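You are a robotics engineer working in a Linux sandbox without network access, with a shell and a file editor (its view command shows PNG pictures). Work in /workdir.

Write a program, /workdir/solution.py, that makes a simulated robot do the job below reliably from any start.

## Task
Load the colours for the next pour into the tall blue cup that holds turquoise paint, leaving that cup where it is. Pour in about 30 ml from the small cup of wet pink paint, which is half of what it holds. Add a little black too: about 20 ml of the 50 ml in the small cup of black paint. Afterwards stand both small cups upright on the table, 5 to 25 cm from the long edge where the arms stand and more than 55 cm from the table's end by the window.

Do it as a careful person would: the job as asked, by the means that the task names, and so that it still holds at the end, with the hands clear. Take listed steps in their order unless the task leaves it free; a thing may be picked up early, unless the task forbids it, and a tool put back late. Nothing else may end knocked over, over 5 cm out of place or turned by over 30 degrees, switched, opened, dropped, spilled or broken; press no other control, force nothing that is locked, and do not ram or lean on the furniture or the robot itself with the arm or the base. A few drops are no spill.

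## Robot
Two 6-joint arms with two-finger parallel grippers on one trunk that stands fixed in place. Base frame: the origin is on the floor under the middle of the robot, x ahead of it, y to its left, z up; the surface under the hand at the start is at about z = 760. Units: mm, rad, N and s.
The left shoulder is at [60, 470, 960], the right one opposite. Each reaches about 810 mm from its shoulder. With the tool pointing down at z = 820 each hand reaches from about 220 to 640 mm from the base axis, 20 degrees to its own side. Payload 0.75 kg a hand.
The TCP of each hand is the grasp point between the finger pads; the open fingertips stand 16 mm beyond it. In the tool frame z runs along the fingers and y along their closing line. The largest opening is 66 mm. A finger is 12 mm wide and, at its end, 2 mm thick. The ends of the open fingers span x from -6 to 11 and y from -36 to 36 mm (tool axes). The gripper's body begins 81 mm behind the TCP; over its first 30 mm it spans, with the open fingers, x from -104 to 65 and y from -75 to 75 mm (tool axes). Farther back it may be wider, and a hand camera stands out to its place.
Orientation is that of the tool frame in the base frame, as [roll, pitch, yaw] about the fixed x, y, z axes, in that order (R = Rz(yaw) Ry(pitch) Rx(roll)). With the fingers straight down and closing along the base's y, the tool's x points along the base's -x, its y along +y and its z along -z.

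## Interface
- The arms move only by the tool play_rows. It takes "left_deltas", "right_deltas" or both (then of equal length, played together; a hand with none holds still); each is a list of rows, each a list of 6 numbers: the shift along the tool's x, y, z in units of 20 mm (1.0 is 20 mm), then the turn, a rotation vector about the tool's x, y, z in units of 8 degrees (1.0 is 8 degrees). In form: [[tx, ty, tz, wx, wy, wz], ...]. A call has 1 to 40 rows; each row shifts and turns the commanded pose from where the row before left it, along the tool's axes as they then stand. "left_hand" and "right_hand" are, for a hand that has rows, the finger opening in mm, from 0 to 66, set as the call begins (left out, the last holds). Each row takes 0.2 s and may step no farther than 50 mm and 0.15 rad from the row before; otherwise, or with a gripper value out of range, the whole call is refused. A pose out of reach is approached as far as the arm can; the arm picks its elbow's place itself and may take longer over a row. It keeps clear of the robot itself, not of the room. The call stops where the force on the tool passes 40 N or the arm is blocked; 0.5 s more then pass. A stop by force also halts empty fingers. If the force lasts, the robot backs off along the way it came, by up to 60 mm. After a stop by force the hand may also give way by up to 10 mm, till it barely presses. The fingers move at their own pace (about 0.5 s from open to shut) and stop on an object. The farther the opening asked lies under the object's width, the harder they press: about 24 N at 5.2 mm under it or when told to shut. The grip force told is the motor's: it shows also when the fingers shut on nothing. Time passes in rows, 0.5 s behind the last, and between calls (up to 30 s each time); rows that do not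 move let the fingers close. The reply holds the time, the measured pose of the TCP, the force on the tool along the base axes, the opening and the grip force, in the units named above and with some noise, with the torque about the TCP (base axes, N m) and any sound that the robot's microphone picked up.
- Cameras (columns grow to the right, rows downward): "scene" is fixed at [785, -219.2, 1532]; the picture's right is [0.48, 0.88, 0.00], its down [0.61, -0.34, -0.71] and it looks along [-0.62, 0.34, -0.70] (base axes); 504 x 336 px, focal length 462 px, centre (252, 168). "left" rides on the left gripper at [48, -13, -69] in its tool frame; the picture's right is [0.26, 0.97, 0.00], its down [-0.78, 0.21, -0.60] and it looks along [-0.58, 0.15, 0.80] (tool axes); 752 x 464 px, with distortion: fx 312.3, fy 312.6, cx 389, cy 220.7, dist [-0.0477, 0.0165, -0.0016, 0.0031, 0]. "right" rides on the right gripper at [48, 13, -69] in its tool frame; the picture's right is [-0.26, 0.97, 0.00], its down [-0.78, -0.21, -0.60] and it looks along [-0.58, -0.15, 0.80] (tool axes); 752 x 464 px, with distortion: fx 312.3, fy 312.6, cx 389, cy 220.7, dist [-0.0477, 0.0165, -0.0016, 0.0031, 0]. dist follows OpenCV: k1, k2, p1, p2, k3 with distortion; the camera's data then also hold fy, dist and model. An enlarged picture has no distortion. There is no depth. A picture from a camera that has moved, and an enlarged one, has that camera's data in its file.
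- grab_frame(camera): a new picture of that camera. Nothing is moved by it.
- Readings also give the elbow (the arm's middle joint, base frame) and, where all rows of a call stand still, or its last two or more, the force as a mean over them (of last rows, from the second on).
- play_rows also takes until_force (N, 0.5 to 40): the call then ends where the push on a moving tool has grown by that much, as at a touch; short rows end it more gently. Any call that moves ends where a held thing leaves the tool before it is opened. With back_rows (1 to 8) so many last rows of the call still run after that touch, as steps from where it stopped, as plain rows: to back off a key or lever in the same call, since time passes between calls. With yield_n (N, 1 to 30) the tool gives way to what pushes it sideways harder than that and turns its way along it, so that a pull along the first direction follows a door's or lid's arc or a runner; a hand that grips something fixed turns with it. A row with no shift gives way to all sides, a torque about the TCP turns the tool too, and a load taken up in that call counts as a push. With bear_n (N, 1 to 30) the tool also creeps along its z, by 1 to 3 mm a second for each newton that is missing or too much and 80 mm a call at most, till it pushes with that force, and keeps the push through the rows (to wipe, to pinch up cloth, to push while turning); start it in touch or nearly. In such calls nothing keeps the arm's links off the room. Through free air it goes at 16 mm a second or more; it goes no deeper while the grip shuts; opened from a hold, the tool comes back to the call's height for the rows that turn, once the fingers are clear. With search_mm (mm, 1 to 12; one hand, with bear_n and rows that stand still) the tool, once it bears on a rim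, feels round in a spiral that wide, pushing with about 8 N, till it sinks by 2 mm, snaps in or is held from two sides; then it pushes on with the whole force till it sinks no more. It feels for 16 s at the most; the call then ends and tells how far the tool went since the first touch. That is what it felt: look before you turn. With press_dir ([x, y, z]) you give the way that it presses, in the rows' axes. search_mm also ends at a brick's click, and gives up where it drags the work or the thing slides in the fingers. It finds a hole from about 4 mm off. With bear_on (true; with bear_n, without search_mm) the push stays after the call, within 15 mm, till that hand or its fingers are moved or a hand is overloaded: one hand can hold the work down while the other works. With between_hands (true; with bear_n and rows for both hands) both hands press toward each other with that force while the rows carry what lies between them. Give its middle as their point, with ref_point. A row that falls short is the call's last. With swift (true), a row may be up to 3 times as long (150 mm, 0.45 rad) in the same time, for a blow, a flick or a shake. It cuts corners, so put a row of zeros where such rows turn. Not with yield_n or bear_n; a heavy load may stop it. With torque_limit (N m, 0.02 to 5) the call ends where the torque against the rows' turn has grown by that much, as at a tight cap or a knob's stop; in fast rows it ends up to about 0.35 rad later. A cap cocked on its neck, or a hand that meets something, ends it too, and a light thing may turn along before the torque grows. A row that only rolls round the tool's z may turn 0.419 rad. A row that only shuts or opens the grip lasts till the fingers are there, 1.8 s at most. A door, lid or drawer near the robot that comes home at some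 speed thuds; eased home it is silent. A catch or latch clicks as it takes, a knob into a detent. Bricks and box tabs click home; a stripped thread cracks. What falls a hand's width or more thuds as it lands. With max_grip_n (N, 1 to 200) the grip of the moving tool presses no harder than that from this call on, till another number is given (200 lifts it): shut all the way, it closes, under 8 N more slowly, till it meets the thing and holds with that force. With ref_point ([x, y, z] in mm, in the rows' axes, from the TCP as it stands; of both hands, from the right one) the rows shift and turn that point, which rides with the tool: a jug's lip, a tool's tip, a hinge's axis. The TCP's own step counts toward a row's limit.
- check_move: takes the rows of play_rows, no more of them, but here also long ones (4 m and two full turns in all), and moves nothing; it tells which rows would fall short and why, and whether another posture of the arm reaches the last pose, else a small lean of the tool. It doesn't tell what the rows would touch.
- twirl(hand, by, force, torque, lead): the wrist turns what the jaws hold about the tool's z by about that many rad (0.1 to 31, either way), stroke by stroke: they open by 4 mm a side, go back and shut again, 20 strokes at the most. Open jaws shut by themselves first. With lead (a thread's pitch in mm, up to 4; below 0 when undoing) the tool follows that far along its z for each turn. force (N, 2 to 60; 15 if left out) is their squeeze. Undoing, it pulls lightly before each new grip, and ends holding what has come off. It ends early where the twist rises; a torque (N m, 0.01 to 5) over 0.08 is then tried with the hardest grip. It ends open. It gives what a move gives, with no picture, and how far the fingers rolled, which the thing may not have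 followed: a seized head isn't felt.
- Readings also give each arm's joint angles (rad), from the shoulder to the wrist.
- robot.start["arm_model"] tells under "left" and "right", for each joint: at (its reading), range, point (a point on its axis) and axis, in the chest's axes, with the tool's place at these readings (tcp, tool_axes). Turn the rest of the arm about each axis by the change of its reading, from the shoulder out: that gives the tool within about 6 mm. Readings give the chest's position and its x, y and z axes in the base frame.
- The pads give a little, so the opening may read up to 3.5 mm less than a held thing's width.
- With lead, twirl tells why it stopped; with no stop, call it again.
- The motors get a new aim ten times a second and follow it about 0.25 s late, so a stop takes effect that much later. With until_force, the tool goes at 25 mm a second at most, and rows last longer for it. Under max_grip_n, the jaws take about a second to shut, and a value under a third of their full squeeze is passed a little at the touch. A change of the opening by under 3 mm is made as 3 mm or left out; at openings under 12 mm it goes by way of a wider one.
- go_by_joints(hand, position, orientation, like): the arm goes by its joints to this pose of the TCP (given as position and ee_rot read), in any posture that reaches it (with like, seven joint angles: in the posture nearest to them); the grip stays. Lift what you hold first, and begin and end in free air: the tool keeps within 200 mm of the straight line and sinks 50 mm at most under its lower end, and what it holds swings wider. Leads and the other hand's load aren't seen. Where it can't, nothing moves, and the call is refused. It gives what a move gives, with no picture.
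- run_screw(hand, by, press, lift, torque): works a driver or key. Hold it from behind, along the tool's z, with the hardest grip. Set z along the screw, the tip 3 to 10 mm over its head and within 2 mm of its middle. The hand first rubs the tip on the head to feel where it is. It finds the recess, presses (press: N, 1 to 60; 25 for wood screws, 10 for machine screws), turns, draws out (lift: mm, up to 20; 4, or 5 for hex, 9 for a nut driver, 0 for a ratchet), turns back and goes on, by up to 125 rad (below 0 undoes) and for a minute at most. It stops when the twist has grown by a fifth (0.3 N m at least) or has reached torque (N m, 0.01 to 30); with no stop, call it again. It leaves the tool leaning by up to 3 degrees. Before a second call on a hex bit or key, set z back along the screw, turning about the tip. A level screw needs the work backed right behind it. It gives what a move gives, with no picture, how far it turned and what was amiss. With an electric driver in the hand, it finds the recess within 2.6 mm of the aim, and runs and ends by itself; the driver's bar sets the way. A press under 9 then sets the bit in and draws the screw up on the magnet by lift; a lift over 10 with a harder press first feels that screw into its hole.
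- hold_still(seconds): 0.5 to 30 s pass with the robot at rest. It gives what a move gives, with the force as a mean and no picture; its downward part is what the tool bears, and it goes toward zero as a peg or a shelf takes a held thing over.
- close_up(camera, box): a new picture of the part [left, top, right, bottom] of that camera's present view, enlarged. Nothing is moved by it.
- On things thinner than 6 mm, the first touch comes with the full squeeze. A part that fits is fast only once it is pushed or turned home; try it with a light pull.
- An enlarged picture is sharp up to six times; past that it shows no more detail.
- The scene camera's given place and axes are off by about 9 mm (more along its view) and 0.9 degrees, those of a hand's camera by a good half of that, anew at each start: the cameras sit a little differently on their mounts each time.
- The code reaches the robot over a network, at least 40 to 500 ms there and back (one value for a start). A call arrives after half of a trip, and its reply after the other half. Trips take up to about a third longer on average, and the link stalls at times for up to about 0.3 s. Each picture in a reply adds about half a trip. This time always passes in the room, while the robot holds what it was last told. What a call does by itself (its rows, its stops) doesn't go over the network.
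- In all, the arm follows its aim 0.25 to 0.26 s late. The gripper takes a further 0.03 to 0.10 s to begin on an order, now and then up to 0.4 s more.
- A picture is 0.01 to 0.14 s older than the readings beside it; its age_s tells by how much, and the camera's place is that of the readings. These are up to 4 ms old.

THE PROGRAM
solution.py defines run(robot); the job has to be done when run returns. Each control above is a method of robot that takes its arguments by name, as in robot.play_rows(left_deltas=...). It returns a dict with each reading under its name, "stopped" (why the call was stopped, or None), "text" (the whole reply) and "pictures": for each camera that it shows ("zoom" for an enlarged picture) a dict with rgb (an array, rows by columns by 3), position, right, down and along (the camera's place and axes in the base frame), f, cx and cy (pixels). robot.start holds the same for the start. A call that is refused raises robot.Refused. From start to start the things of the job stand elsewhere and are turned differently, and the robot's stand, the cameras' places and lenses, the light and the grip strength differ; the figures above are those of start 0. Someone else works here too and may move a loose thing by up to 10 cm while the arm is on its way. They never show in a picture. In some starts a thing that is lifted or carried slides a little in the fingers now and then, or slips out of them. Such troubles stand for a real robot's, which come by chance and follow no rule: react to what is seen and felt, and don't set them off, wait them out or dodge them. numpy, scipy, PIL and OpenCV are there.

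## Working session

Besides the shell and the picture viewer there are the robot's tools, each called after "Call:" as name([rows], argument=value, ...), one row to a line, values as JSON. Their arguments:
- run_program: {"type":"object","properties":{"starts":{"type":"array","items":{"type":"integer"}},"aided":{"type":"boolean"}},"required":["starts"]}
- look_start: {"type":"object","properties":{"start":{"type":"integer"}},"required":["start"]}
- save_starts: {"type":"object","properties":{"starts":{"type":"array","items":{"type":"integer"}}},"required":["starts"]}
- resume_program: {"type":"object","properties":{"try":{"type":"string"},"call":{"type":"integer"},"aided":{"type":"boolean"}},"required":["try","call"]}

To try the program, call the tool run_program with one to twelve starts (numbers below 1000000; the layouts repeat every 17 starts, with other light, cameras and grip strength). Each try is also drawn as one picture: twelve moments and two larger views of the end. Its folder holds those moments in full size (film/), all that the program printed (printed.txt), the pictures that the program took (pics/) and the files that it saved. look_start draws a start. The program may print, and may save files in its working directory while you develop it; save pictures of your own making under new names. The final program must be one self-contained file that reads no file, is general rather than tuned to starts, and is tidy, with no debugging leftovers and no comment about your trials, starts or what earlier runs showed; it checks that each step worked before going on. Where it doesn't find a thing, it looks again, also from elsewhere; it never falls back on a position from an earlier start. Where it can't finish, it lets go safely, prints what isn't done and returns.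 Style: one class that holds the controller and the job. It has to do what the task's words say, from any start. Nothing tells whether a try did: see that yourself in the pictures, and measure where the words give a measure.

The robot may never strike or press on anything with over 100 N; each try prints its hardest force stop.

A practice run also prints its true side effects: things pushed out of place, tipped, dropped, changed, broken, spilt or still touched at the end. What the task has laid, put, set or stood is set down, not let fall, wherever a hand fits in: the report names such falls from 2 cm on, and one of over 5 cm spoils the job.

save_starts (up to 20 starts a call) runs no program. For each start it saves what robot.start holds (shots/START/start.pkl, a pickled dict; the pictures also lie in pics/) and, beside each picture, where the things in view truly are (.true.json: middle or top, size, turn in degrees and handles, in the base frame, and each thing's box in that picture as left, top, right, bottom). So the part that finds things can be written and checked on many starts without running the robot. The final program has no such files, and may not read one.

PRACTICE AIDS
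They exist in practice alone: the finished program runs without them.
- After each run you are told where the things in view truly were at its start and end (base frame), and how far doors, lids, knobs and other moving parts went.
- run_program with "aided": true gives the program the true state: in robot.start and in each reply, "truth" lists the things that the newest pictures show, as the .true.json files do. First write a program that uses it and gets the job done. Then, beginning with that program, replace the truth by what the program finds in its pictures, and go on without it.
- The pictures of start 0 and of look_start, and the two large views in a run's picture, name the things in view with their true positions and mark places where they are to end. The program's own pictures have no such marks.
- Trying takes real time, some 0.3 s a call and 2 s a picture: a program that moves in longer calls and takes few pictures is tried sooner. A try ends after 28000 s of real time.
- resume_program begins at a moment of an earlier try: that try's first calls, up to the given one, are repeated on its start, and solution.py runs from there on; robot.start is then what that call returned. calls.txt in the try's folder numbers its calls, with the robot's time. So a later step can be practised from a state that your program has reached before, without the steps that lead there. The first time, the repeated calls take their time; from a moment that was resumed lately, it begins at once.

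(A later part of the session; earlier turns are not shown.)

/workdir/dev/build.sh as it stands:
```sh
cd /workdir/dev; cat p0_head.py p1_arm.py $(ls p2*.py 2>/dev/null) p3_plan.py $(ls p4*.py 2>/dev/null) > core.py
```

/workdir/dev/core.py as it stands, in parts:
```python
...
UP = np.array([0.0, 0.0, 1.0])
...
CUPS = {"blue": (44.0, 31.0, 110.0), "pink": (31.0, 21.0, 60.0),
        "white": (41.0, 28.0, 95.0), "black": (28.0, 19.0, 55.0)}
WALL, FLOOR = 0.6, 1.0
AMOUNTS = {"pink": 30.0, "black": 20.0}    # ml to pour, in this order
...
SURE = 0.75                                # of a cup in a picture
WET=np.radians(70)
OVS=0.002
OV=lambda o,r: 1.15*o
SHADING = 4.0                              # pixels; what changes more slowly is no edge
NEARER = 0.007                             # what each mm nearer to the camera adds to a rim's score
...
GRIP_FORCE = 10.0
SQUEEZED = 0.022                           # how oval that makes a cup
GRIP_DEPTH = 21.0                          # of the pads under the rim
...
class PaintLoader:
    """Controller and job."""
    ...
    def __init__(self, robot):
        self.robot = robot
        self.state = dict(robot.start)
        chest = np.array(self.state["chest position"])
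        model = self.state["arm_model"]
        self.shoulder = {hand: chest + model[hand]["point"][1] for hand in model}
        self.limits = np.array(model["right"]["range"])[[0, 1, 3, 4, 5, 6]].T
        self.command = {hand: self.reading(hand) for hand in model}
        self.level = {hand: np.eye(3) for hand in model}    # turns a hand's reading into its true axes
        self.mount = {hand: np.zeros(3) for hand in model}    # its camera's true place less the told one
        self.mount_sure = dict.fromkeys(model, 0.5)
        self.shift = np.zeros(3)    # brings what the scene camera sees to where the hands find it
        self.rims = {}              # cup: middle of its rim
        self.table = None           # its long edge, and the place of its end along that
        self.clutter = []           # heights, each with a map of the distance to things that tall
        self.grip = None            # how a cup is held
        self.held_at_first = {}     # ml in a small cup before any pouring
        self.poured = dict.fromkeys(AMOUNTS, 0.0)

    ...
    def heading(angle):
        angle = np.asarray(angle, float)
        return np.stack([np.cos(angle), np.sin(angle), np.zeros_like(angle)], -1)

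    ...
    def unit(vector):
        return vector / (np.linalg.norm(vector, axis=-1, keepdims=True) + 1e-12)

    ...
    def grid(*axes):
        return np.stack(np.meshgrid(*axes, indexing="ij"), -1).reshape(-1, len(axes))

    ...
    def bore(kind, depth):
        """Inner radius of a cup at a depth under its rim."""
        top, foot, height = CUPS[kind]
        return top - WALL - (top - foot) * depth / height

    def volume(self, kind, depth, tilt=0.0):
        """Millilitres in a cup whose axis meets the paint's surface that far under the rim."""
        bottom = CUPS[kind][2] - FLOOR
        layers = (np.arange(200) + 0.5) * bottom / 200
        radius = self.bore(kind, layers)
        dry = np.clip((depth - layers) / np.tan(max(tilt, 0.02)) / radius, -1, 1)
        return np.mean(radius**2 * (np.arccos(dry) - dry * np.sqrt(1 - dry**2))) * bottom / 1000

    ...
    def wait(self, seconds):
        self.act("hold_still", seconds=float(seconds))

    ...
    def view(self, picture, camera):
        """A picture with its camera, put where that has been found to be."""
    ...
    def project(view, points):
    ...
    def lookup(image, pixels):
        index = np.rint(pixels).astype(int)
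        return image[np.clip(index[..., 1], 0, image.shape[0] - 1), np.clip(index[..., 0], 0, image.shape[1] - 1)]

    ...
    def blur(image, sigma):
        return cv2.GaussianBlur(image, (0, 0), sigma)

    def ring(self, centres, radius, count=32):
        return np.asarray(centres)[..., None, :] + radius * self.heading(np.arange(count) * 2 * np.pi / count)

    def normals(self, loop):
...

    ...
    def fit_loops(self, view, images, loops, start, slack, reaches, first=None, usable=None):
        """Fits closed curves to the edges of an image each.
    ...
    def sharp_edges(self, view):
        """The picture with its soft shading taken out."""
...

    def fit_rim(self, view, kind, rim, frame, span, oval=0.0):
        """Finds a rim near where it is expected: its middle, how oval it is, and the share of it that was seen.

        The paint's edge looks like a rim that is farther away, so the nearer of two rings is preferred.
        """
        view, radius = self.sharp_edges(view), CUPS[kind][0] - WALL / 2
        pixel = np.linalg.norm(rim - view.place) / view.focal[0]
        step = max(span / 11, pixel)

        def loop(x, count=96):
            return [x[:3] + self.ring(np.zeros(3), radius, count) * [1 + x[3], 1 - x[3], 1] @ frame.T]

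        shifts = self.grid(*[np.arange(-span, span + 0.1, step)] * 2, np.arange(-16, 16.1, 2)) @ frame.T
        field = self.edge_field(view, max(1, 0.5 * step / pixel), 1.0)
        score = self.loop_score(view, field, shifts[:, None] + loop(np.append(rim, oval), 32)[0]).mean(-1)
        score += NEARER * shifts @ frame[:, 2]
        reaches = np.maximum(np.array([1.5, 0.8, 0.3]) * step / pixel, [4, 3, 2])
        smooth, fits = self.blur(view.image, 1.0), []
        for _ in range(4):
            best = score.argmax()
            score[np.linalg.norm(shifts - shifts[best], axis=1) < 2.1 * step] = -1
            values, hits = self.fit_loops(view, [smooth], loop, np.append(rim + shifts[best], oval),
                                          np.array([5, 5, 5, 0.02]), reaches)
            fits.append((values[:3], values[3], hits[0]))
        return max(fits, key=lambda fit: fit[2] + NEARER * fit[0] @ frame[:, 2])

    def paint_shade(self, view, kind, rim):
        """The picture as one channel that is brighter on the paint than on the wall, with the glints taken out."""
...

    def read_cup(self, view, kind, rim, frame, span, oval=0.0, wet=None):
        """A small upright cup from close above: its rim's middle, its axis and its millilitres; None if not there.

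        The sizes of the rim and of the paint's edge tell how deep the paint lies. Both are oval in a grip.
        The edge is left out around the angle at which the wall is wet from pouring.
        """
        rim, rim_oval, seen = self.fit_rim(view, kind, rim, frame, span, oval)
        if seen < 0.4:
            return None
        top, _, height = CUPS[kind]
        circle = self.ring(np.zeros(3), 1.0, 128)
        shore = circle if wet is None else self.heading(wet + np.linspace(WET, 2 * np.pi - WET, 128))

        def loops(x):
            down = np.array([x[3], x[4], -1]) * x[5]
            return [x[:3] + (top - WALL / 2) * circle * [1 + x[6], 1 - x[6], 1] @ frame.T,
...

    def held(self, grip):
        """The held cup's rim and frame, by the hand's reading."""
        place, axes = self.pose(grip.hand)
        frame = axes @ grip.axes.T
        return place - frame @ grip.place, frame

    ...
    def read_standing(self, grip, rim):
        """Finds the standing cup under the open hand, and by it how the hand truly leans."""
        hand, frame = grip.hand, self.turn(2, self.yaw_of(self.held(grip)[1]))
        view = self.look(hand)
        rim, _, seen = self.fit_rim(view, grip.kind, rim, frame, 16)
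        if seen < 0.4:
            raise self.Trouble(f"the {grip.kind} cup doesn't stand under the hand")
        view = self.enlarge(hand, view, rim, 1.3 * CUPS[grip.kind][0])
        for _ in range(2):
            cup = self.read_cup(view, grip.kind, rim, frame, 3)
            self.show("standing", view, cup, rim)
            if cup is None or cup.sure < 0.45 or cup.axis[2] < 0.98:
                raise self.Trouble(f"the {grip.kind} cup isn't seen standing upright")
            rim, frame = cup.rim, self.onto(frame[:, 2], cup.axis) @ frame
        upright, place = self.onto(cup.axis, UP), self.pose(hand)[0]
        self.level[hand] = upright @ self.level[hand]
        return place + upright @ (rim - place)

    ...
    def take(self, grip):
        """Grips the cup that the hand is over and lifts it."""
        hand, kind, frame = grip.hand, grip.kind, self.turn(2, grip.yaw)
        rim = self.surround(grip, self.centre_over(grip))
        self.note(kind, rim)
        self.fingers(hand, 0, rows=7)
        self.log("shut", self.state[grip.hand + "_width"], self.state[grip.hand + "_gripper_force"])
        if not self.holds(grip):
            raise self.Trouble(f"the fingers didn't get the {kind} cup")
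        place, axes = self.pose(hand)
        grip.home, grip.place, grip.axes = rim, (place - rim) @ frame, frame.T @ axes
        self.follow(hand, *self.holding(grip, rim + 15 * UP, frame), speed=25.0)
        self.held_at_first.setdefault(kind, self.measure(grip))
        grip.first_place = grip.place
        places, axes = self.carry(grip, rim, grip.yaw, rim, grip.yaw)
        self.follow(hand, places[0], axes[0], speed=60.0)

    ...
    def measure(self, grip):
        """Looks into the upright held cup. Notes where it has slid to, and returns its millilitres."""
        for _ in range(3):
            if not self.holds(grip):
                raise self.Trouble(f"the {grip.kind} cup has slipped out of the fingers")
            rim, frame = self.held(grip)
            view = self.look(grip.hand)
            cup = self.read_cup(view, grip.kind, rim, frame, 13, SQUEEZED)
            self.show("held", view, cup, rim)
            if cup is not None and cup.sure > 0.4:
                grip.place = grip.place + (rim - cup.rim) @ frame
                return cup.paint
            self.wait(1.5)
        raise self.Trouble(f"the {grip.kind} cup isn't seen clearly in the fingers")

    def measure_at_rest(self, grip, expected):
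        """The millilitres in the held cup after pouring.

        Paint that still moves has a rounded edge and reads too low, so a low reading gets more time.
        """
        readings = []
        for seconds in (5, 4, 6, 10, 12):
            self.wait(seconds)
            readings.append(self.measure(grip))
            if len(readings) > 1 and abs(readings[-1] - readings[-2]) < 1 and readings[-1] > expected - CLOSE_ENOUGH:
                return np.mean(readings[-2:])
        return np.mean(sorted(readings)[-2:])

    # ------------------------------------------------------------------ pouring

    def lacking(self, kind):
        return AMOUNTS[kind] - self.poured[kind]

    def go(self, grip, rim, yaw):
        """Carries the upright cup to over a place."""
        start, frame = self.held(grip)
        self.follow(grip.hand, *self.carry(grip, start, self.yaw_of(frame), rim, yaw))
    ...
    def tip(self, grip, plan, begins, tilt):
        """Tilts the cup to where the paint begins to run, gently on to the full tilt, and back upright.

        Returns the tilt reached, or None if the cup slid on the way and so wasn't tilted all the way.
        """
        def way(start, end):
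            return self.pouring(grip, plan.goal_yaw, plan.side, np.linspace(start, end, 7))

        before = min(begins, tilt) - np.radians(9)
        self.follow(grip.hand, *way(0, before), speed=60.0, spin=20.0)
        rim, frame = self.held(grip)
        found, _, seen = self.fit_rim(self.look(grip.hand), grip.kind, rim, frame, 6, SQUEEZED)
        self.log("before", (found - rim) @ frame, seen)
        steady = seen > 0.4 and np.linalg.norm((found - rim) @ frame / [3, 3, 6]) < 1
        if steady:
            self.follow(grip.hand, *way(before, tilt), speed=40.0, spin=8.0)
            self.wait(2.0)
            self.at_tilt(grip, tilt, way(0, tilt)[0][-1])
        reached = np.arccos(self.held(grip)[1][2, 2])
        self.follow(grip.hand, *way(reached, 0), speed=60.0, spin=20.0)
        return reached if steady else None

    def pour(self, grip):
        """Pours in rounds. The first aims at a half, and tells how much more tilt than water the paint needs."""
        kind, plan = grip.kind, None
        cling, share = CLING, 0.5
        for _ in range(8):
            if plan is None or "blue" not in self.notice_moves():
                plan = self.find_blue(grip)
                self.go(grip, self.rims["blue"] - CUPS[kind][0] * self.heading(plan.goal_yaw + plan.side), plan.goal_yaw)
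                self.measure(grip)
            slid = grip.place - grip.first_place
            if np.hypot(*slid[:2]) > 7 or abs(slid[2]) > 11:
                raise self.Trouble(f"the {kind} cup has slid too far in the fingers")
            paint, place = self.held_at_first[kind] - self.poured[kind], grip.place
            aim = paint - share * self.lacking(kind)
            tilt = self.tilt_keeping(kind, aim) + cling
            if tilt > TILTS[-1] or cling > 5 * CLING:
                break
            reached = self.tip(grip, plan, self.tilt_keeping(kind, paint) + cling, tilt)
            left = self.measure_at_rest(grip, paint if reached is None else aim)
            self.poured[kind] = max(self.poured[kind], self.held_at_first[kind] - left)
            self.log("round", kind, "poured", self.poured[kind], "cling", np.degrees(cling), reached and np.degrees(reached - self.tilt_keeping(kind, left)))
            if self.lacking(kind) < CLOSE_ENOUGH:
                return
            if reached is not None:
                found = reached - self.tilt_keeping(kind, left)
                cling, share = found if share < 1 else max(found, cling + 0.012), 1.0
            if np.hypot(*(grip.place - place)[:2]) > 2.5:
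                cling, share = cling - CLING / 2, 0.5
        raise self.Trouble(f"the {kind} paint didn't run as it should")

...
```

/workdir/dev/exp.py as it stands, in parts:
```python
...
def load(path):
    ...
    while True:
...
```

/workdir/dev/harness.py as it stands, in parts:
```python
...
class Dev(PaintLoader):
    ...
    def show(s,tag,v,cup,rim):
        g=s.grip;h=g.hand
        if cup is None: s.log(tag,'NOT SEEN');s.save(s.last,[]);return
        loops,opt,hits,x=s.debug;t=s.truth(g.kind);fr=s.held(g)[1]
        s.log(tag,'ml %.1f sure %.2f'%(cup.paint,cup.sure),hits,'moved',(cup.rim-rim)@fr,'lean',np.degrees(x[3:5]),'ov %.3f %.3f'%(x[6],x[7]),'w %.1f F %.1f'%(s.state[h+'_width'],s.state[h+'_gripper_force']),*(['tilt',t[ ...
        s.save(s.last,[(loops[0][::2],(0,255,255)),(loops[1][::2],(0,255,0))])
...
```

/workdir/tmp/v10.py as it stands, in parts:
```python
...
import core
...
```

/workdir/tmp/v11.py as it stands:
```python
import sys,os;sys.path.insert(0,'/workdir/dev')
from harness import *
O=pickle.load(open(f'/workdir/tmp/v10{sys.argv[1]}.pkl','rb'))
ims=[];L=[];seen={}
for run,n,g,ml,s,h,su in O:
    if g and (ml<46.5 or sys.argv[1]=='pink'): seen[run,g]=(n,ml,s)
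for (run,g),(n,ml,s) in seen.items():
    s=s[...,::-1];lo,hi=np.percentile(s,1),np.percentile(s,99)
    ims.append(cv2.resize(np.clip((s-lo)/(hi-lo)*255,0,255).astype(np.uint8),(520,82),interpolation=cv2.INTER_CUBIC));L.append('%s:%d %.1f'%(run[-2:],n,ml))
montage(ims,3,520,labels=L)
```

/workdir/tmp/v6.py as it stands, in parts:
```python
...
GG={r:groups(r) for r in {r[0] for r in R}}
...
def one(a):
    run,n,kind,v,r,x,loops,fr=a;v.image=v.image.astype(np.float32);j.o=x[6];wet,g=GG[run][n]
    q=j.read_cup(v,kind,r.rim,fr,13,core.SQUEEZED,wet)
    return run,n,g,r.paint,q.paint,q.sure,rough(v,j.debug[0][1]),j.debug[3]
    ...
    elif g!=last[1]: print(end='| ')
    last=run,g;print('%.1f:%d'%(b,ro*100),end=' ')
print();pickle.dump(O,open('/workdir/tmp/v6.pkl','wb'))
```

View /workdir/tmp/a.png

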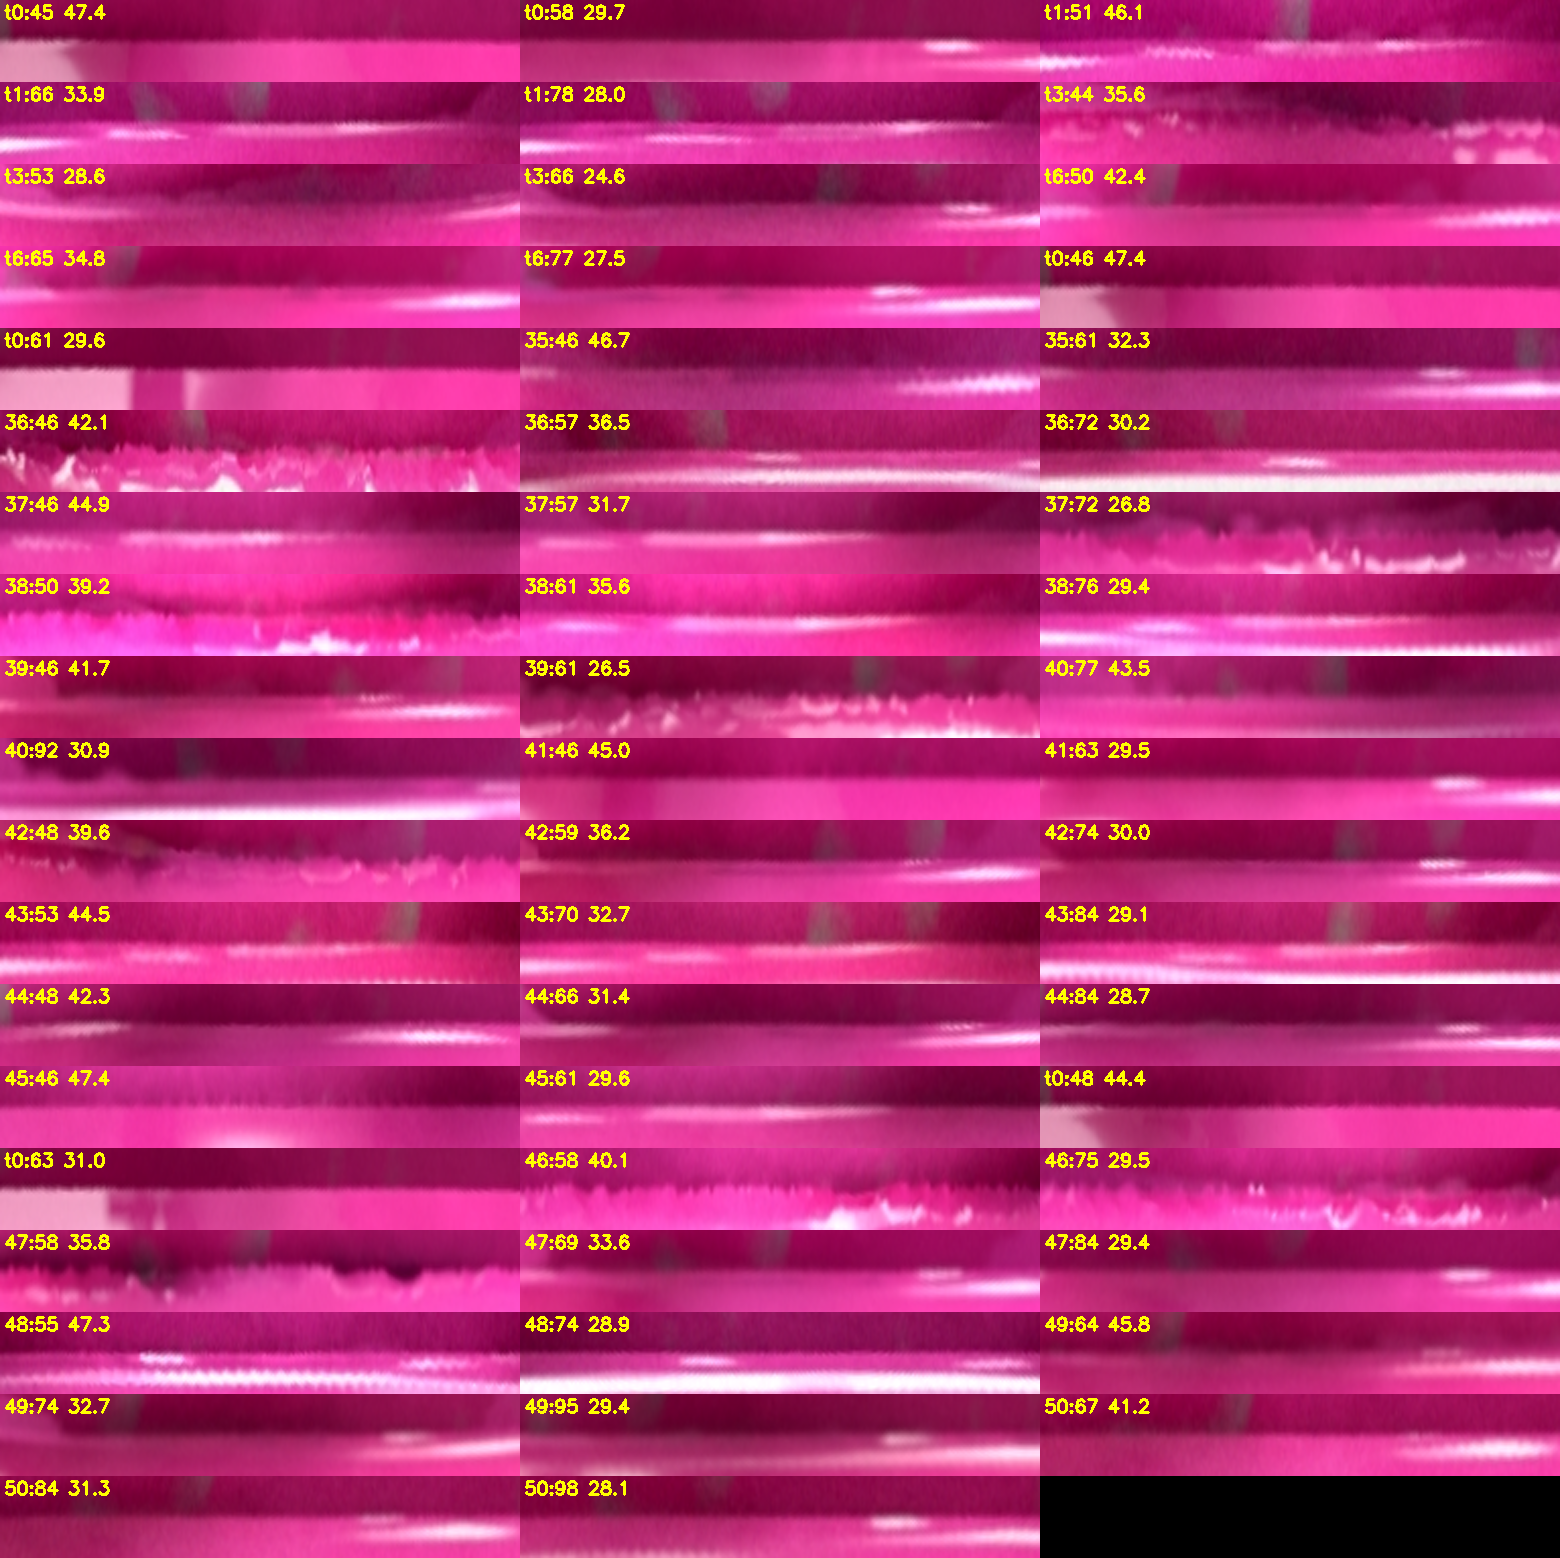

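```bash
cd /workdir; python tmp/v10.py black; cat > tmp/v12.py <<'E'
import sys,os;sys.path.insert(0,'/workdir/dev')
from harness import *
from scipy.ndimage import gaussian_filter1d as gf
O=pickle.load(open(f'/workdir/tmp/v10{sys.argv[1]}.pkl','rb'))
last=(0,0)
for run,n,g,ml,s,h,su in O:
    s=s.mean(-1)
    b=gf(s,1.5,axis=1)-gf(s,3.5,axis=1)
    b=np.abs(b[:,6:-6])
    inner=np.median(b[16:34].max(0));outer=np.median(b[0:14].max(0))
    if run!=last[0]: print('\n'+run[-2:],end=': ')
    elif g!=last[1]: print(end='| ')
    last=run,g
    if g or 1: print('%.0f:%.1f'%(ml,inner/outer),end=' ')
E
python tmp/v12.py pink;echo;  python tmp/v12.py black; python tmp/v11.py black
```

```text
t0: 59:2.8 59:2.5 | 47:2.3 | 30:2.3 30:2.4 
t1: 60:2.1 59:2.4 | 43:5.3 46:2.0 | 34:1.3 34:1.4 | 28:1.5 28:1.9 
t3: 59:2.0 58:1.9 | 36:2.7 | 29:1.3 | 22:1.3 25:1.2 
t6: 59:2.2 59:2.0 | 35:4.9 42:2.0 | 35:1.2 35:1.8 | 28:1.8 28:2.2 
t0: 59:2.3 59:2.5 | 47:2.3 47:2.4 | 29:2.8 29:2.6 30:3.7 
35: 60:1.9 59:1.8 | 47:1.2 47:1.8 | 31:1.2 32:1.3 32:1.3 
36: 59:1.8 59:2.1 | 45:4.2 42:3.8 42:4.5 | 36:1.5 36:1.5 | 30:1.4 30:1.6 30:1.5 
37: 59:2.0 60:2.1 | 45:1.7 45:2.0 | 32:0.9 32:1.4 | 29:3.0 30:3.2 27:3.3 
38: 59:1.8 60:2.1 | 38:3.8 35:3.3 39:3.3 39:3.0 | 36:1.2 36:1.4 | 30:1.4 30:1.6 29:1.6 
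39: 59:2.0 59:1.9 | 40:1.2 42:1.4 | 25:3.6 25:3.7 27:6.6 
40: 59:1.6 59:1.6 59:1.5 59:1.6 | 44:0.8 43:1.2 | 30:0.9 30:1.1 31:1.7 
41: 59:1.8 59:1.9 | 45:1.4 45:1.4 | 29:1.6 29:1.5 29:1.6 30:1.6 
42: 59:2.7 59:2.0 | 39:5.7 40:3.0 | 36:1.3 36:1.7 | 29:1.3 28:1.6 30:1.6 
43: 60:1.8 60:1.5 | 44:1.3 44:1.7 44:1.8 | 33:0.9 33:1.3 33:1.4 | 29:1.4 29:1.5 29:1.5 
44: 59:2.7 58:2.6 | 42:2.8 42:2.8 | 30:2.0 30:1.8 31:1.8 | 27:5.1 23:3.0 27:6.0 26:7.4 29:2.1 
45: 59:2.4 59:2.1 | 48:1.6 47:1.8 | 30:1.7 30:1.5 30:1.9 
t0: 59:2.8 60:2.6 | 44:2.4 44:2.4 | 31:3.2 31:3.2 31:4.2 
46: 59:1.9 59:2.1 | 40:3.5 36:3.0 40:3.0 40:4.4 40:4.4 | 27:2.6 30:3.9 31:3.9 30:4.8 
47: 59:1.8 59:2.0 | 33:6.2 33:4.7 36:4.8 36:6.8 36:7.0 | 34:1.3 34:1.7 | 28:1.4 28:1.6 29:1.3 
48: 59:2.0 59:1.9 | 45:4.2 44:3.6 44:4.3 47:2.4 47:2.9 | 30:1.8 29:1.9 30:2.0 30:2.1 29:1.9 
49: 60:1.6 59:1.8 | 41:3.3 42:3.6 41:3.3 39:4.4 42:2.8 46:1.5 | 33:1.0 33:1.3 | 26:3.3 24:4.2 29:5.9 29:6.1 28:4.7 29:1.6 
50: 59:1.9 59:1.7 | 39:1.4 41:1.5 41:1.5 41:1.5 41:1.5 41:1.3 | 31:1.3 31:1.6 31:1.2 | 28:1.3 28:1.5 28:1.6 

t1: 47:2.0 49:2.1 | 31:1.6 | 26:1.3 26:1.3 
t3: 46:2.3 47:2.5 | 34:1.9 | 25:1.2 29:1.3 
t6: 48:2.3 48:2.2 | 37:1.4 | 26:1.6 26:2.4 
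35: 47:1.9 49:2.1 | 32:1.1 32:1.2 | 26:1.3 26:1.3 25:1.2 
36: 48:2.3 48:2.0 | 33:7.3 35:1.8 35:1.7 35:1.9 | 28:7.4 29:7.8 26:6.0 
37: 48:2.3 48:2.5 | 36:2.0 37:2.2 | 28:1.7 28:2.1 28:3.5 
38: 47:2.5 48:2.2 | 36:3.5 36:3.4 | 28:4.2 32:3.8 30:2.7 
39: 47:2.7 47:2.3 49:4.1 48:4.6 | 44:2.8 39:4.6 39:4.4 41:2.8 39:4.9 40:4.1 39:4.4 | 38:3.4 37:3.8 40:1.9 | 29:3.6 29:6.6 30:5.0 | 26:5.0 26:6.6 26:6.4 24:7.8 
40: 48:1.6 48:1.5 | 35:6.2 36:4.2 | 28:4.5 29:5.7 29:6.8 
41: 47:2.3 48:2.1 | 34:3.5 35:4.0 34:3.9 34:6.0 35:2.7 | 27:2.4 28:4.3 28:5.1 26:8.6 | 25:1.9 25:2.2 25:2.3 28:2.4 
42: 47:2.1 47:1.9 | 37:1.5 37:1.7 | 29:1.9 29:1.8 27:3.0 
43: 48:2.9 49:2.7 | 36:3.0 35:4.1 37:2.5 | 30:1.8 30:2.5 30:2.9 
44: 48:2.6 48:2.7 | 41:3.7 41:3.8 37:4.9 39:5.2 39:4.5 40:4.3 | 34:2.7 34:2.9 34:3.2 33:6.2 35:3.3 35:3.6 | 32:3.2 32:3.1 32:3.0 
45: 47:2.6 48:2.7 | 32:2.3 32:2.3 | 33:2.8 28:4.1 29:6.2 
t0: 45:0.7 47:3.8 | 28:9.3 28:10.1 29:10.2 29:8.3 28:7.9 | 24:3.5 25:4.9 24:6.5 
46: 48:2.7 48:2.0 | 49:1.3 39:4.0 36:4.0 32:5.6 32:5.6 | 31:2.4 28:2.6 30:3.1 
47: 48:1.2 48:1.5 | 47:2.5 45:4.4 | 30:5.5 29:4.0 29:4.0 
48: 48:2.3 48:5.8 | 37:3.5 35:3.5 34:7.2 34:6.6 34:6.5 | 32:4.8 32:5.7 | 29:3.9 29:4.1 | 27:3.3 28:3.9 27:7.4 
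49: 48:2.7 48:2.7 46:1.9 47:1.7 | 50:1.3 50:3.1 37:5.3 35:7.0 38:5.4 | 31:1.9 32:6.1 25:5.5 26:1.3 
50: 48:2.8 48:2.5 | 34:2.0 35:2.6 34:3.1 34:3.2 34:3.2 | 28:1.7 28:2.5 28:2.5 
```

View /workdir/tmp/a.png

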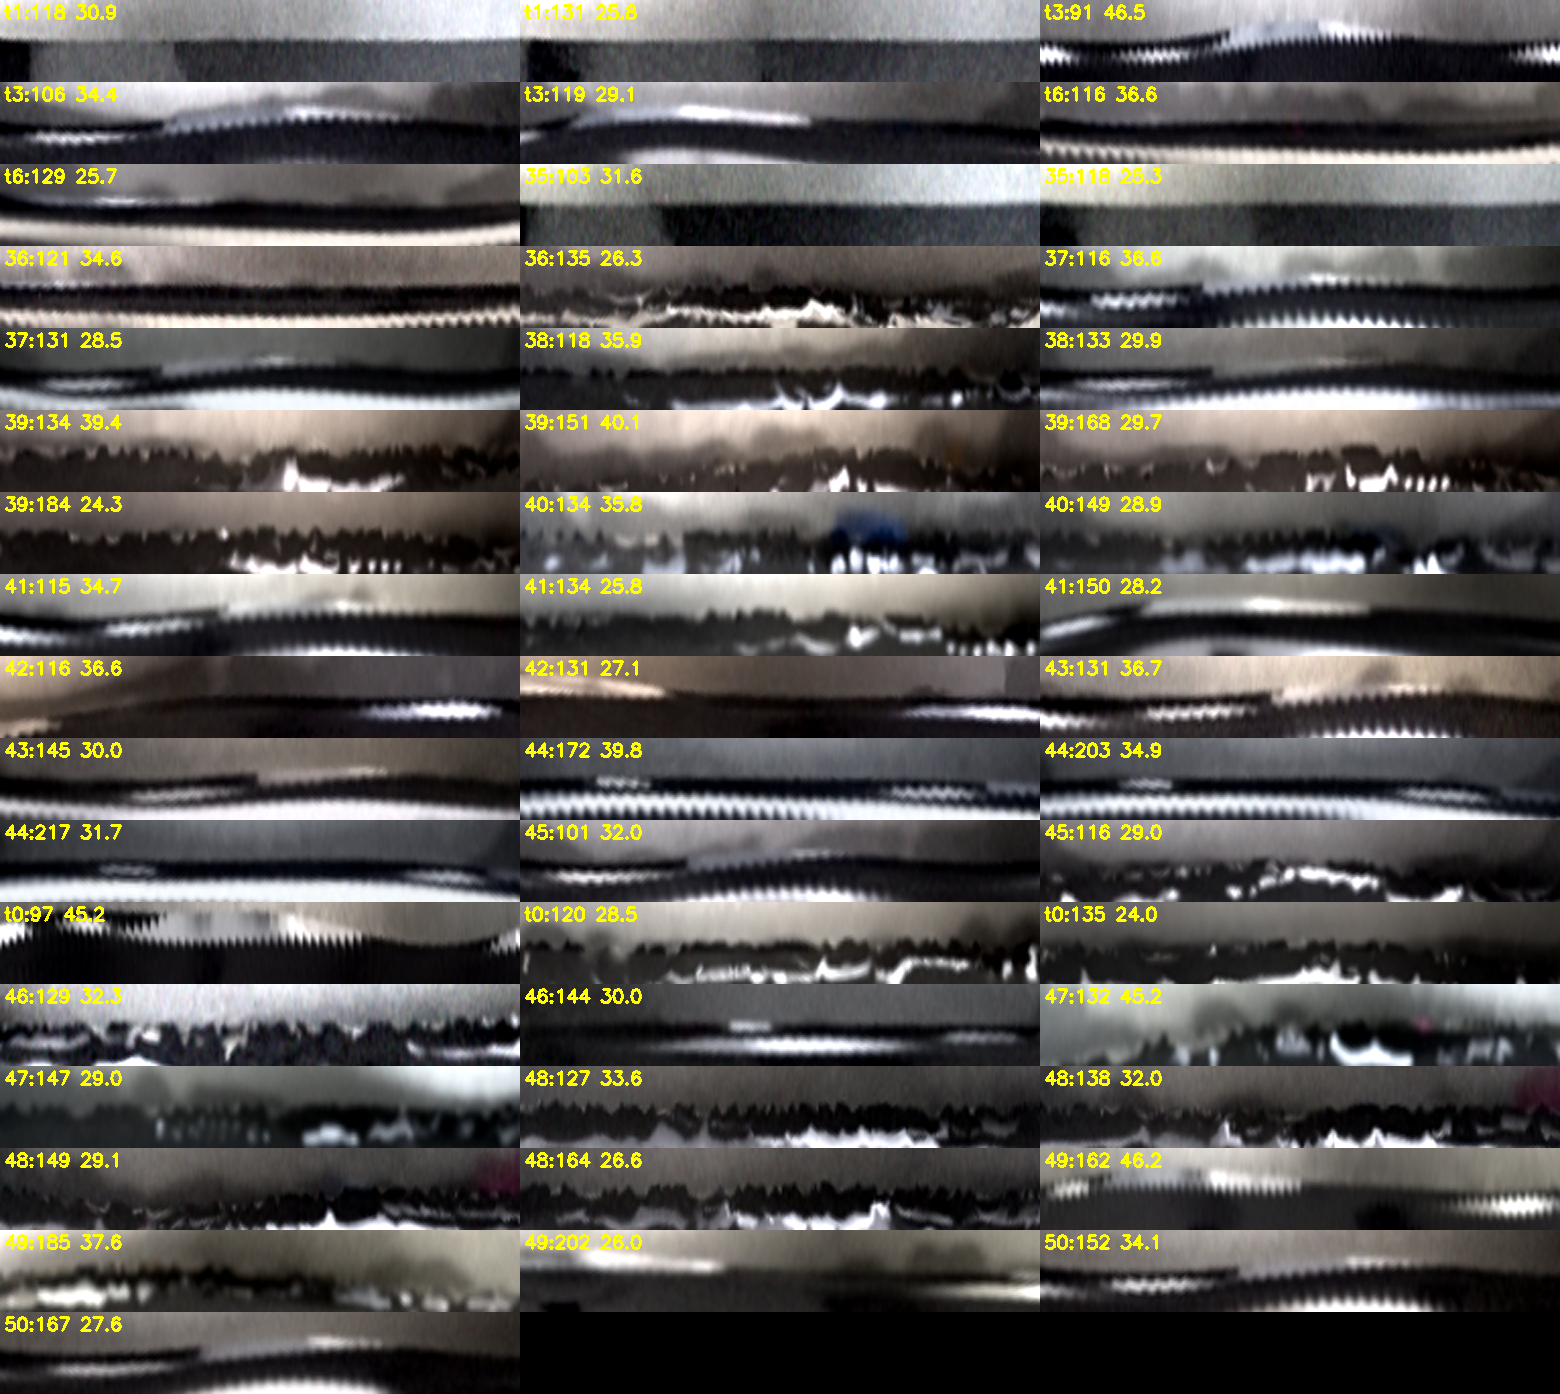

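```bash
cd /workdir; sed -e 's/core.SQUEEZED,wet)/core.SQUEEZED,None)/' -e "s/print('%.1f:%d'%(b,ro\*100),end=' ')/print('%.1f'%b,end=' ')/" tmp/v6.py > tmp/v6b.py; python tmp/v6b.py pink; python tmp/v6b.py black; python tmp/v6b.py black 'OVS=0.02' 'OV=lambda o,r:r'
```

```text
t0: 59.3 59.2 | 47.2 | 29.4 29.4 
t1: 59.6 59.4 | 42.4 45.4 | 33.1 33.1 | 27.3 27.2 
t3: 58.7 58.3 | 37.0 | 33.1 | 25.2 25.7 
t6: 59.5 59.3 | 37.0 43.1 | 35.1 35.2 | 28.0 28.2 
t0: 59.3 59.2 | 47.1 47.1 | 29.1 29.1 29.3 
35: 59.6 59.0 | 47.6 47.7 | 32.5 32.5 32.7 
36: 59.0 59.4 | 41.4 40.6 40.8 | 36.1 36.2 | 29.6 29.8 29.8 
37: 58.9 59.6 | 45.2 45.3 | 30.5 30.7 | 28.7 29.0 26.4 
38: 59.0 59.8 | 35.8 35.8 38.2 38.5 | 35.4 35.4 | 29.8 29.8 29.6 
39: 59.0 58.8 | 41.5 41.9 | 23.5 23.6 22.2 
40: 59.3 59.2 59.2 59.4 | 43.8 43.8 | 30.5 30.6 30.8 
41: 59.3 59.0 | 44.9 44.8 | 29.4 29.5 29.4 29.7 
42: 58.9 59.0 | 39.9 39.4 | 36.2 36.4 | 29.6 29.7 29.8 
43: 59.5 59.7 | 43.7 43.8 44.0 | 32.1 32.0 32.2 | 28.4 28.4 28.4 
44: 58.7 58.4 | 41.3 41.3 | 32.1 32.1 32.2 | 22.6 21.0 22.4 23.3 28.5 
45: 59.1 59.0 | 47.9 47.2 | 30.0 29.4 29.4 
t0: 59.3 59.5 | 44.3 44.2 | 30.6 30.5 30.8 
46: 59.2 59.4 | 38.9 38.9 39.5 39.7 39.6 | 29.1 29.8 29.9 29.3 
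47: 59.1 59.1 | 34.1 33.3 36.6 35.9 35.9 | 34.2 34.1 | 29.3 29.4 29.7 
48: 58.8 59.5 | 41.6 40.1 40.6 48.4 47.0 | 23.9 22.9 29.2 29.2 28.9 
49: 59.5 58.9 | 39.6 41.1 40.9 40.9 44.6 46.4 | 35.7 35.5 | 23.1 24.1 23.8 28.3 28.0 29.8 
50: 59.1 58.8 | 40.9 41.1 41.1 41.0 41.1 41.1 | 31.2 31.2 31.2 | 27.8 27.8 27.9 

t1: 47.0 48.6 | 31.5 | 26.4 26.3 
t3: 46.5 47.2 | 35.0 | 28.3 25.9 
t6: 47.9 48.2 | 38.0 | 27.2 27.5 
35: 47.0 48.7 | 32.1 32.1 | 26.1 26.1 26.1 
36: 48.3 48.3 | 33.0 35.2 35.2 35.2 | 27.9 28.3 27.3 
37: 48.1 48.3 | 37.9 37.9 | 31.4 29.9 29.9 
38: 47.0 47.7 | 35.9 35.7 | 28.1 28.3 29.4 
39: 47.0 47.2 47.9 47.3 | 38.2 38.8 38.8 37.8 38.1 38.7 38.6 | 36.7 36.5 36.8 | 28.5 28.5 28.4 | 25.4 25.6 25.5 23.6 
40: 48.0 48.5 | 35.3 36.2 | 29.6 29.7 29.4 
41: 46.9 48.0 | 34.6 34.4 34.2 34.7 35.6 | 27.5 27.7 27.7 26.8 | 25.8 25.7 25.7 24.9 
42: 46.5 47.3 | 32.4 32.4 | 26.9 27.2 26.8 
43: 48.4 48.7 | 35.2 35.3 36.4 | 29.6 29.4 29.7 
44: 47.5 47.9 | 38.1 38.0 38.4 38.6 38.0 38.3 | 32.3 32.2 32.4 30.1 32.4 32.6 | 29.7 29.6 29.4 
45: 47.0 47.7 | 33.9 33.8 | 27.2 27.2 27.8 
t0: 45.2 47.2 | 27.5 27.6 28.0 29.5 28.5 | 23.6 24.1 23.9 
46: 48.1 47.9 | 34.3 34.4 34.7 32.5 32.5 | 29.6 29.5 29.5 
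47: 47.9 47.8 | 38.8 38.6 | 29.2 29.3 29.6 
48: 48.1 47.6 | 35.5 35.2 34.5 34.4 34.3 | 33.1 33.0 | 30.1 30.6 | 27.6 27.8 27.2 
49: 48.3 48.3 46.2 47.0 | 39.7 34.3 33.8 33.7 34.0 | 26.2 27.2 24.9 26.1 
50: 47.7 48.4 | 34.4 34.4 34.4 34.4 34.3 | 28.2 28.1 27.7 

t1: 47.0 48.6 | 31.5 | 26.4 26.3 
t3: 46.5 47.2 | 35.0 | 28.3 26.0 
t6: 47.9 48.2 | 38.0 | 27.3 27.5 
35: 47.0 48.7 | 32.1 32.1 | 26.1 26.1 26.1 
36: 48.3 48.3 | 33.0 35.2 35.2 35.2 | 27.9 28.3 27.3 
37: 48.0 48.3 | 37.8 37.8 | 29.9 29.9 29.9 
38: 47.0 47.7 | 35.9 35.7 | 28.2 28.3 29.5 
39: 47.0 47.2 47.9 47.3 | 38.0 38.8 38.7 37.8 38.0 38.8 38.6 | 36.7 36.6 37.4 | 28.5 28.5 28.4 | 25.4 25.6 25.5 23.7 
40: 48.0 48.5 | 35.4 36.3 | 29.6 29.7 29.4 
41: 46.9 48.0 | 34.6 34.4 34.2 34.7 35.6 | 27.6 27.8 27.9 26.7 | 25.8 25.7 25.7 24.9 
42: 46.6 47.3 | 32.4 32.4 | 27.0 27.1 26.8 
43: 48.4 48.7 | 35.2 35.3 36.4 | 29.5 29.3 29.7 
44: 47.5 47.9 | 38.1 38.1 38.4 37.8 38.0 38.3 | 32.2 32.2 32.4 30.2 32.4 32.6 | 29.6 29.6 29.4 
45: 46.9 47.7 | 33.8 33.8 | 27.1 27.6 27.8 
t0: 45.2 47.3 | 27.5 27.7 28.0 28.0 28.9 | 23.9 24.1 24.0 
46: 48.1 47.9 | 34.3 34.1 35.3 32.5 32.5 | 29.6 29.5 29.5 
47: 47.9 47.8 | 38.9 38.6 | 29.2 29.3 29.5 
48: 48.1 47.6 | 35.2 35.1 34.4 34.3 34.4 | 33.0 33.0 | 30.0 30.3 | 27.6 27.7 27.2 
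49: 48.3 48.3 46.2 47.0 | 39.7 34.4 33.8 33.8 34.1 | 26.2 27.2 25.4 26.1 
50: 47.7 48.3 | 34.4 34.4 34.4 34.4 34.3 | 28.2 28.1 27.7 
```

```bash
cd /workdir/dev; cat ed.py; cat > /tmp/e.py <<'E'
import sys;sys.path.insert(0,'/workdir/dev')
from ed import sub,between
s=open('p2b_cups.py').read()
a=s.index("    def read_cup(");b=s.index("    def held(self, grip)")
new='''    def fit_paint(self, view, kind, rim, frame, oval, angles):
        """Fits a small cup's rim, and the paint's edge at these angles. Their sizes tell how deep the paint lies."""
        top, _, height = CUPS[kind]
        circle, shore = self.ring(np.zeros(3), 1.0, len(angles)), self.heading(angles) * [1 + oval, 1 - oval, 1]

        def loops(x):
            middle, lean, depth, rim_oval = x[:3], x[3:5], x[5], x[6]
            return [middle + (top - WALL / 2) * circle * [1 + rim_oval, 1 - rim_oval, 1] @ frame.T,
                    middle + (depth * np.append(lean, -1) + self.bore(kind, depth) * shore) @ frame.T]

        shade = self.paint_shade(view, kind, rim)
        rise = np.stack([cv2.Sobel(shade, -1, 1, 0), cv2.Sobel(shade, -1, 0, 1)], -1) / 8
        step = 1.5 * np.linalg.norm(rim - height / 2 * UP - view.place) / view.focal[0]
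        shifts = self.grid(*[np.arange(-6, 6.01, step)] * 2, [0])
        options = []
        for depth in np.arange(0.2 * height, 0.9 * height, 1.5 * step):
            start = np.array([*rim, 0, 0, depth, oval])
            edge = loops(start)[1]
            pixels = self.project(view, edge[::2])
            moves = self.project(view, edge.mean(0) + shifts) - self.project(view, edge.mean(0))
            inward = (self.lookup(rise, pixels + moves[:, None]) * self.normals(pixels)).sum(-1)
            score = np.tanh(inward / 4).mean(-1)
            options.append((score.max(), start, edge + shifts[score.argmax()]))
        sure, start, edge = max(options, key=lambda option: option[0])
        values, hits = self.fit_loops(view, [self.blur(self.sharp_edges(view).image, 1.0), shade], loops, start,
                                      np.array([5, 5, 5, 0.1, 0.1, 3, 0.02]), (4, 3, 2.5), [loops(start)[0], edge])
        return SimpleNamespace(rim=values[:3], axis=frame @ self.unit(np.append(-values[3:5], 1)), sure=sure,
                               paint=self.volume(kind, values[5]),
                               debug=(loops(values), None, hits, values))

    def read_cup(self, view, kind, rim, frame, span, oval=0.0):
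        """A small upright cup from close above: its rim's middle, its axis and its millilitres; None if not there.

        Pink paint blends into the wall where that is wet and then looks less, so the dry side is read as well.
        """
        rim, seen = self.fit_rim(view, kind, rim, frame, span, oval)
        if seen < SEEN:
            return None
        angles = np.linspace(0, 2 * np.pi, 128, endpoint=False)
        cup = self.fit_paint(view, kind, rim, frame, oval, angles)
        if kind == "pink" and oval and kind in self.wet_side:
            angles = self.wet_side[kind] + np.linspace(WET_ARC / 2, 2 * np.pi - WET_ARC / 2, 128)
            cup.paint = max(cup.paint, self.fit_paint(view, kind, rim, frame, oval, angles).paint)
        return cup

'''
s=s[:a]+new+s[b:]
s=s.replace('''its middle, how oval it is, and the share of it that was seen.''','''its middle, and the share of it that was seen.''')
s=s.replace('''fits.append((values[:3], values[3], hits[0]))
        return max(fits, key=lambda fit: fit[2] + NEARER * fit[0] @ frame[:, 2])''','''fits.append((values[:3], hits[0]))
        return max(fits, key=lambda fit: fit[1] + NEARER * fit[0] @ frame[:, 2])''')
open('p2b_cups.py','w').write(s)
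s=open('p0_head.py').read()
s=s.replace('''WET=np.radians(70)
OVS=0.002
OV=lambda o,r: 1.15*o
''','''SEEN = 0.4                                 # the share of a rim that has to show
WET_ARC = np.radians(140)                  # of a cup's wall after pouring
''').replace("SQUEEZED = 0.022 ","SQUEEZED = 0.024 ")
s=s.replace('''        self.held_at_first = {}     # ml in a small cup before any pouring
''','''        self.wet_side = {}          # cup: the angle at which its paint has run out
        self.held_at_first = dict.fromkeys(AMOUNTS, 0.0)    # ml
''')
open('p0_head.py','w').write(s)
s=open('p4_job.py').read()
s=s.replace("rim, _, seen = self.fit_rim","rim, seen = self.fit_rim").replace("found, _, seen = self.fit_rim","found, seen = self.fit_rim")
s=s.replace("seen < 0.4","seen < SEEN").replace("seen > 0.4","seen > SEEN")
s=s.replace("        self.held_at_first.setdefault(kind, self.measure(grip))\n","        self.measure(grip)\n")
s=s.replace('''                grip.place = grip.place + (rim - cup.rim) @ frame
''','''                grip.place = grip.place + (rim - cup.rim) @ frame
                if grip.kind not in self.wet_side:    # glints can only make it look less
                    self.held_at_first[grip.kind] = max(self.held_at_first[grip.kind], cup.paint)
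''')
a=s.index("    def measure_at_rest(");b=s.index("    # ------------------------------------------------------------------ pouring")
s=s[:a]+'''    def measure_at_rest(self, grip):
        """The millilitres in the held cup after pouring, once the paint has run down the wall and come to rest."""
        readings = []
        for seconds in (10, 8, 10, 12):
            self.wait(seconds)
            readings.append(self.measure(grip))
            if len(readings) > 1 and abs(readings[-1] - readings[-2]) < 0.4:
                break
        return max(readings[-2:])

'''+s[b:]
s=s.replace("left = self.measure_at_rest(grip, paint if reached is None else aim)","left = self.measure_at_rest(grip)")
s=s.replace('''        if steady:
''','''        if steady:
            self.wet_side[grip.kind] = plan.side
''')
open('p4_job.py','w').write(s)
s=open('harness.py').read()
s=s.replace("loops,opt,hits,x=s.debug;","loops,opt,hits,x=cup.debug;").replace("'ov %.3f %.3f'%(x[6],x[7])","'ov %.3f'%x[6]")
open('harness.py','w').write(s)
E
python /tmp/e.py; sh build.sh; cd ..; cat > tmp/v13.py <<'E'
import sys,os;sys.path.insert(0,'/workdir/dev')
from harness import *
import core
from multiprocessing import Pool
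cv2.setNumThreads(1)
j=PaintLoader(SimpleNamespace(start=pickle.load(open('/workdir/shots/0/start.pkl','rb'))))
R=pickle.load(open('/workdir/tmp/v4.pkl','rb'))
core.PaintLoader.fit_rim=lambda s,v,k,rim,fr,span,o:(rim,1)
exec(open('/workdir/tmp/v6.py').read().split('def groups')[1].split('def rough')[0].join(['def groups','']))
def one(a):
    run,n,kind,v,r,x,loops,fr=a;v.image=v.image.astype(np.float32);wet,g=GG[run][n];j.wet_side={} if wet is None else {kind:wet}
    return run,g,j.read_cup(v,kind,r.rim,fr,13,core.SQUEEZED).paint
for k in ('pink','black'):
  with Pool(2) as p: O=p.map(one,[r for r in R if r[2]==k])
  last=(0,0)
  for run,g,b in O:
    if run!=last[0]: print('\n'+run[-2:],end=': ')
    elif g!=last[1]: print(end='| ')
    last=run,g;print('%.1f'%b,end=' ')
E
python tmp/v13.py
```

```text
def sub(path,a,b,n=1):
    path='/workdir/dev/'+path;s=open(path).read();assert s.count(a)>=1,(path,a);open(path,'w').write(s.replace(a,b) if n==0 else s.replace(a,b,n))
def between(path,a,b,new):
    path='/workdir/dev/'+path;s=open(path).read();i=s.index(a);k=s.index(b,i) if b else len(s);open(path,'w').write(s[:i]+new+s[k:])

t0: 59.3 59.2 | 47.3 | 29.6 29.6 
t1: 59.6 59.2 | 43.0 46.1 | 33.8 34.0 | 28.2 28.0 
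t3: 58.7 58.2 | 36.9 | 33.2 | 25.2 25.7 
t6: 59.5 59.3 | 36.8 43.1 | 35.2 35.1 | 27.9 28.2 
t0: 59.3 59.2 | 47.3 47.3 | 29.4 29.3 29.5 
35: 59.5 59.0 | 47.6 47.7 | 32.5 32.4 32.7 
36: 59.0 59.4 | 44.4 43.5 42.0 | 36.3 36.4 | 29.8 30.0 30.1 
37: 58.9 59.6 | 44.8 45.3 | 31.5 31.7 | 28.6 29.0 26.5 
38: 59.0 59.8 | 36.2 35.7 38.8 36.3 | 35.5 35.5 | 30.0 30.0 29.6 
39: 59.0 58.8 | 41.5 41.9 | 23.6 23.7 25.3 
40: 59.3 59.3 59.2 59.3 | 43.7 43.8 | 30.5 30.5 30.9 
41: 59.2 59.0 | 45.0 44.9 | 29.4 29.5 29.4 29.7 
42: 58.9 59.0 | 39.1 39.3 | 36.3 36.3 | 29.7 29.7 30.0 
43: 59.5 59.7 | 44.0 44.1 44.4 | 32.5 32.5 32.5 | 29.2 29.1 28.9 
44: 58.7 58.4 | 41.4 41.4 | 32.2 32.1 32.2 | 26.8 20.9 26.6 26.8 28.5 
45: 59.1 59.0 | 48.0 47.3 | 30.0 29.4 29.4 
t0: 59.3 59.5 | 44.4 44.4 | 30.7 30.6 30.9 
46: 59.2 59.4 | 39.4 39.4 40.0 40.1 40.0 | 29.0 29.8 30.7 29.4 
47: 59.1 59.1 | 34.1 33.9 37.0 34.6 34.7 | 34.2 34.1 | 29.6 29.4 29.7 
48: 58.8 59.4 | 44.1 44.6 43.7 47.3 47.3 | 29.6 29.1 29.6 29.5 29.0 
49: 59.5 58.9 | 39.3 40.7 40.6 40.0 44.6 46.6 | 35.7 35.6 | 23.0 24.0 28.9 28.7 28.3 29.8 
50: 59.1 58.8 | 40.9 41.2 41.2 41.0 41.1 41.1 | 31.4 31.3 31.2 | 27.8 27.8 28.0 
t1: 47.0 48.6 | 31.5 | 26.4 26.3 
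t3: 45.7 47.6 | 34.3 | 28.1 25.9 
t6: 47.9 48.2 | 37.9 | 27.1 27.6 
35: 46.9 48.7 | 32.1 32.1 | 26.1 26.1 26.1 
36: 48.3 48.3 | 33.0 35.2 35.2 35.2 | 28.0 28.3 27.8 
37: 48.5 48.4 | 38.0 38.0 | 30.4 30.0 30.2 
38: 47.5 48.2 | 35.9 35.8 | 28.1 28.3 29.7 
39: 45.8 47.4 47.6 47.0 | 38.3 38.4 38.7 37.8 38.1 38.4 38.6 | 36.7 36.6 36.3 | 28.5 28.6 28.1 | 25.4 25.5 25.4 23.9 
40: 48.0 48.5 | 35.3 36.2 | 29.5 29.8 29.3 
41: 47.4 48.2 | 34.6 34.4 34.2 34.7 35.9 | 27.5 27.7 27.7 26.7 | 25.9 25.7 25.7 24.9 
42: 46.0 47.7 | 31.5 31.6 | 26.4 26.4 27.9 
43: 48.8 48.9 | 35.2 35.3 36.5 | 29.7 29.5 29.9 
44: 47.7 47.9 | 38.1 38.1 38.3 38.6 38.4 38.3 | 32.3 32.3 32.4 30.1 32.4 32.2 | 29.7 29.6 29.6 
45: 47.3 47.8 | 34.1 34.1 | 27.3 27.5 27.8 
t0: 45.5 45.7 | 27.6 27.5 28.0 29.9 28.5 | 23.5 24.1 23.9 
46: 48.1 47.9 | 34.4 34.6 34.8 32.6 32.4 | 29.7 29.5 29.5 
47: 47.8 47.8 | 38.3 37.7 | 29.2 29.3 29.6 
48: 47.9 47.6 | 35.8 35.5 34.2 34.1 34.2 | 33.2 33.3 | 30.2 30.6 | 27.8 28.1 27.3 
49: 48.3 48.3 45.7 47.0 | 39.3 34.1 33.8 33.8 34.0 | 26.3 25.3 25.0 26.4 
50: 48.0 48.5 | 34.6 34.4 34.6 34.5 34.5 | 28.4 28.2 28.2 
```

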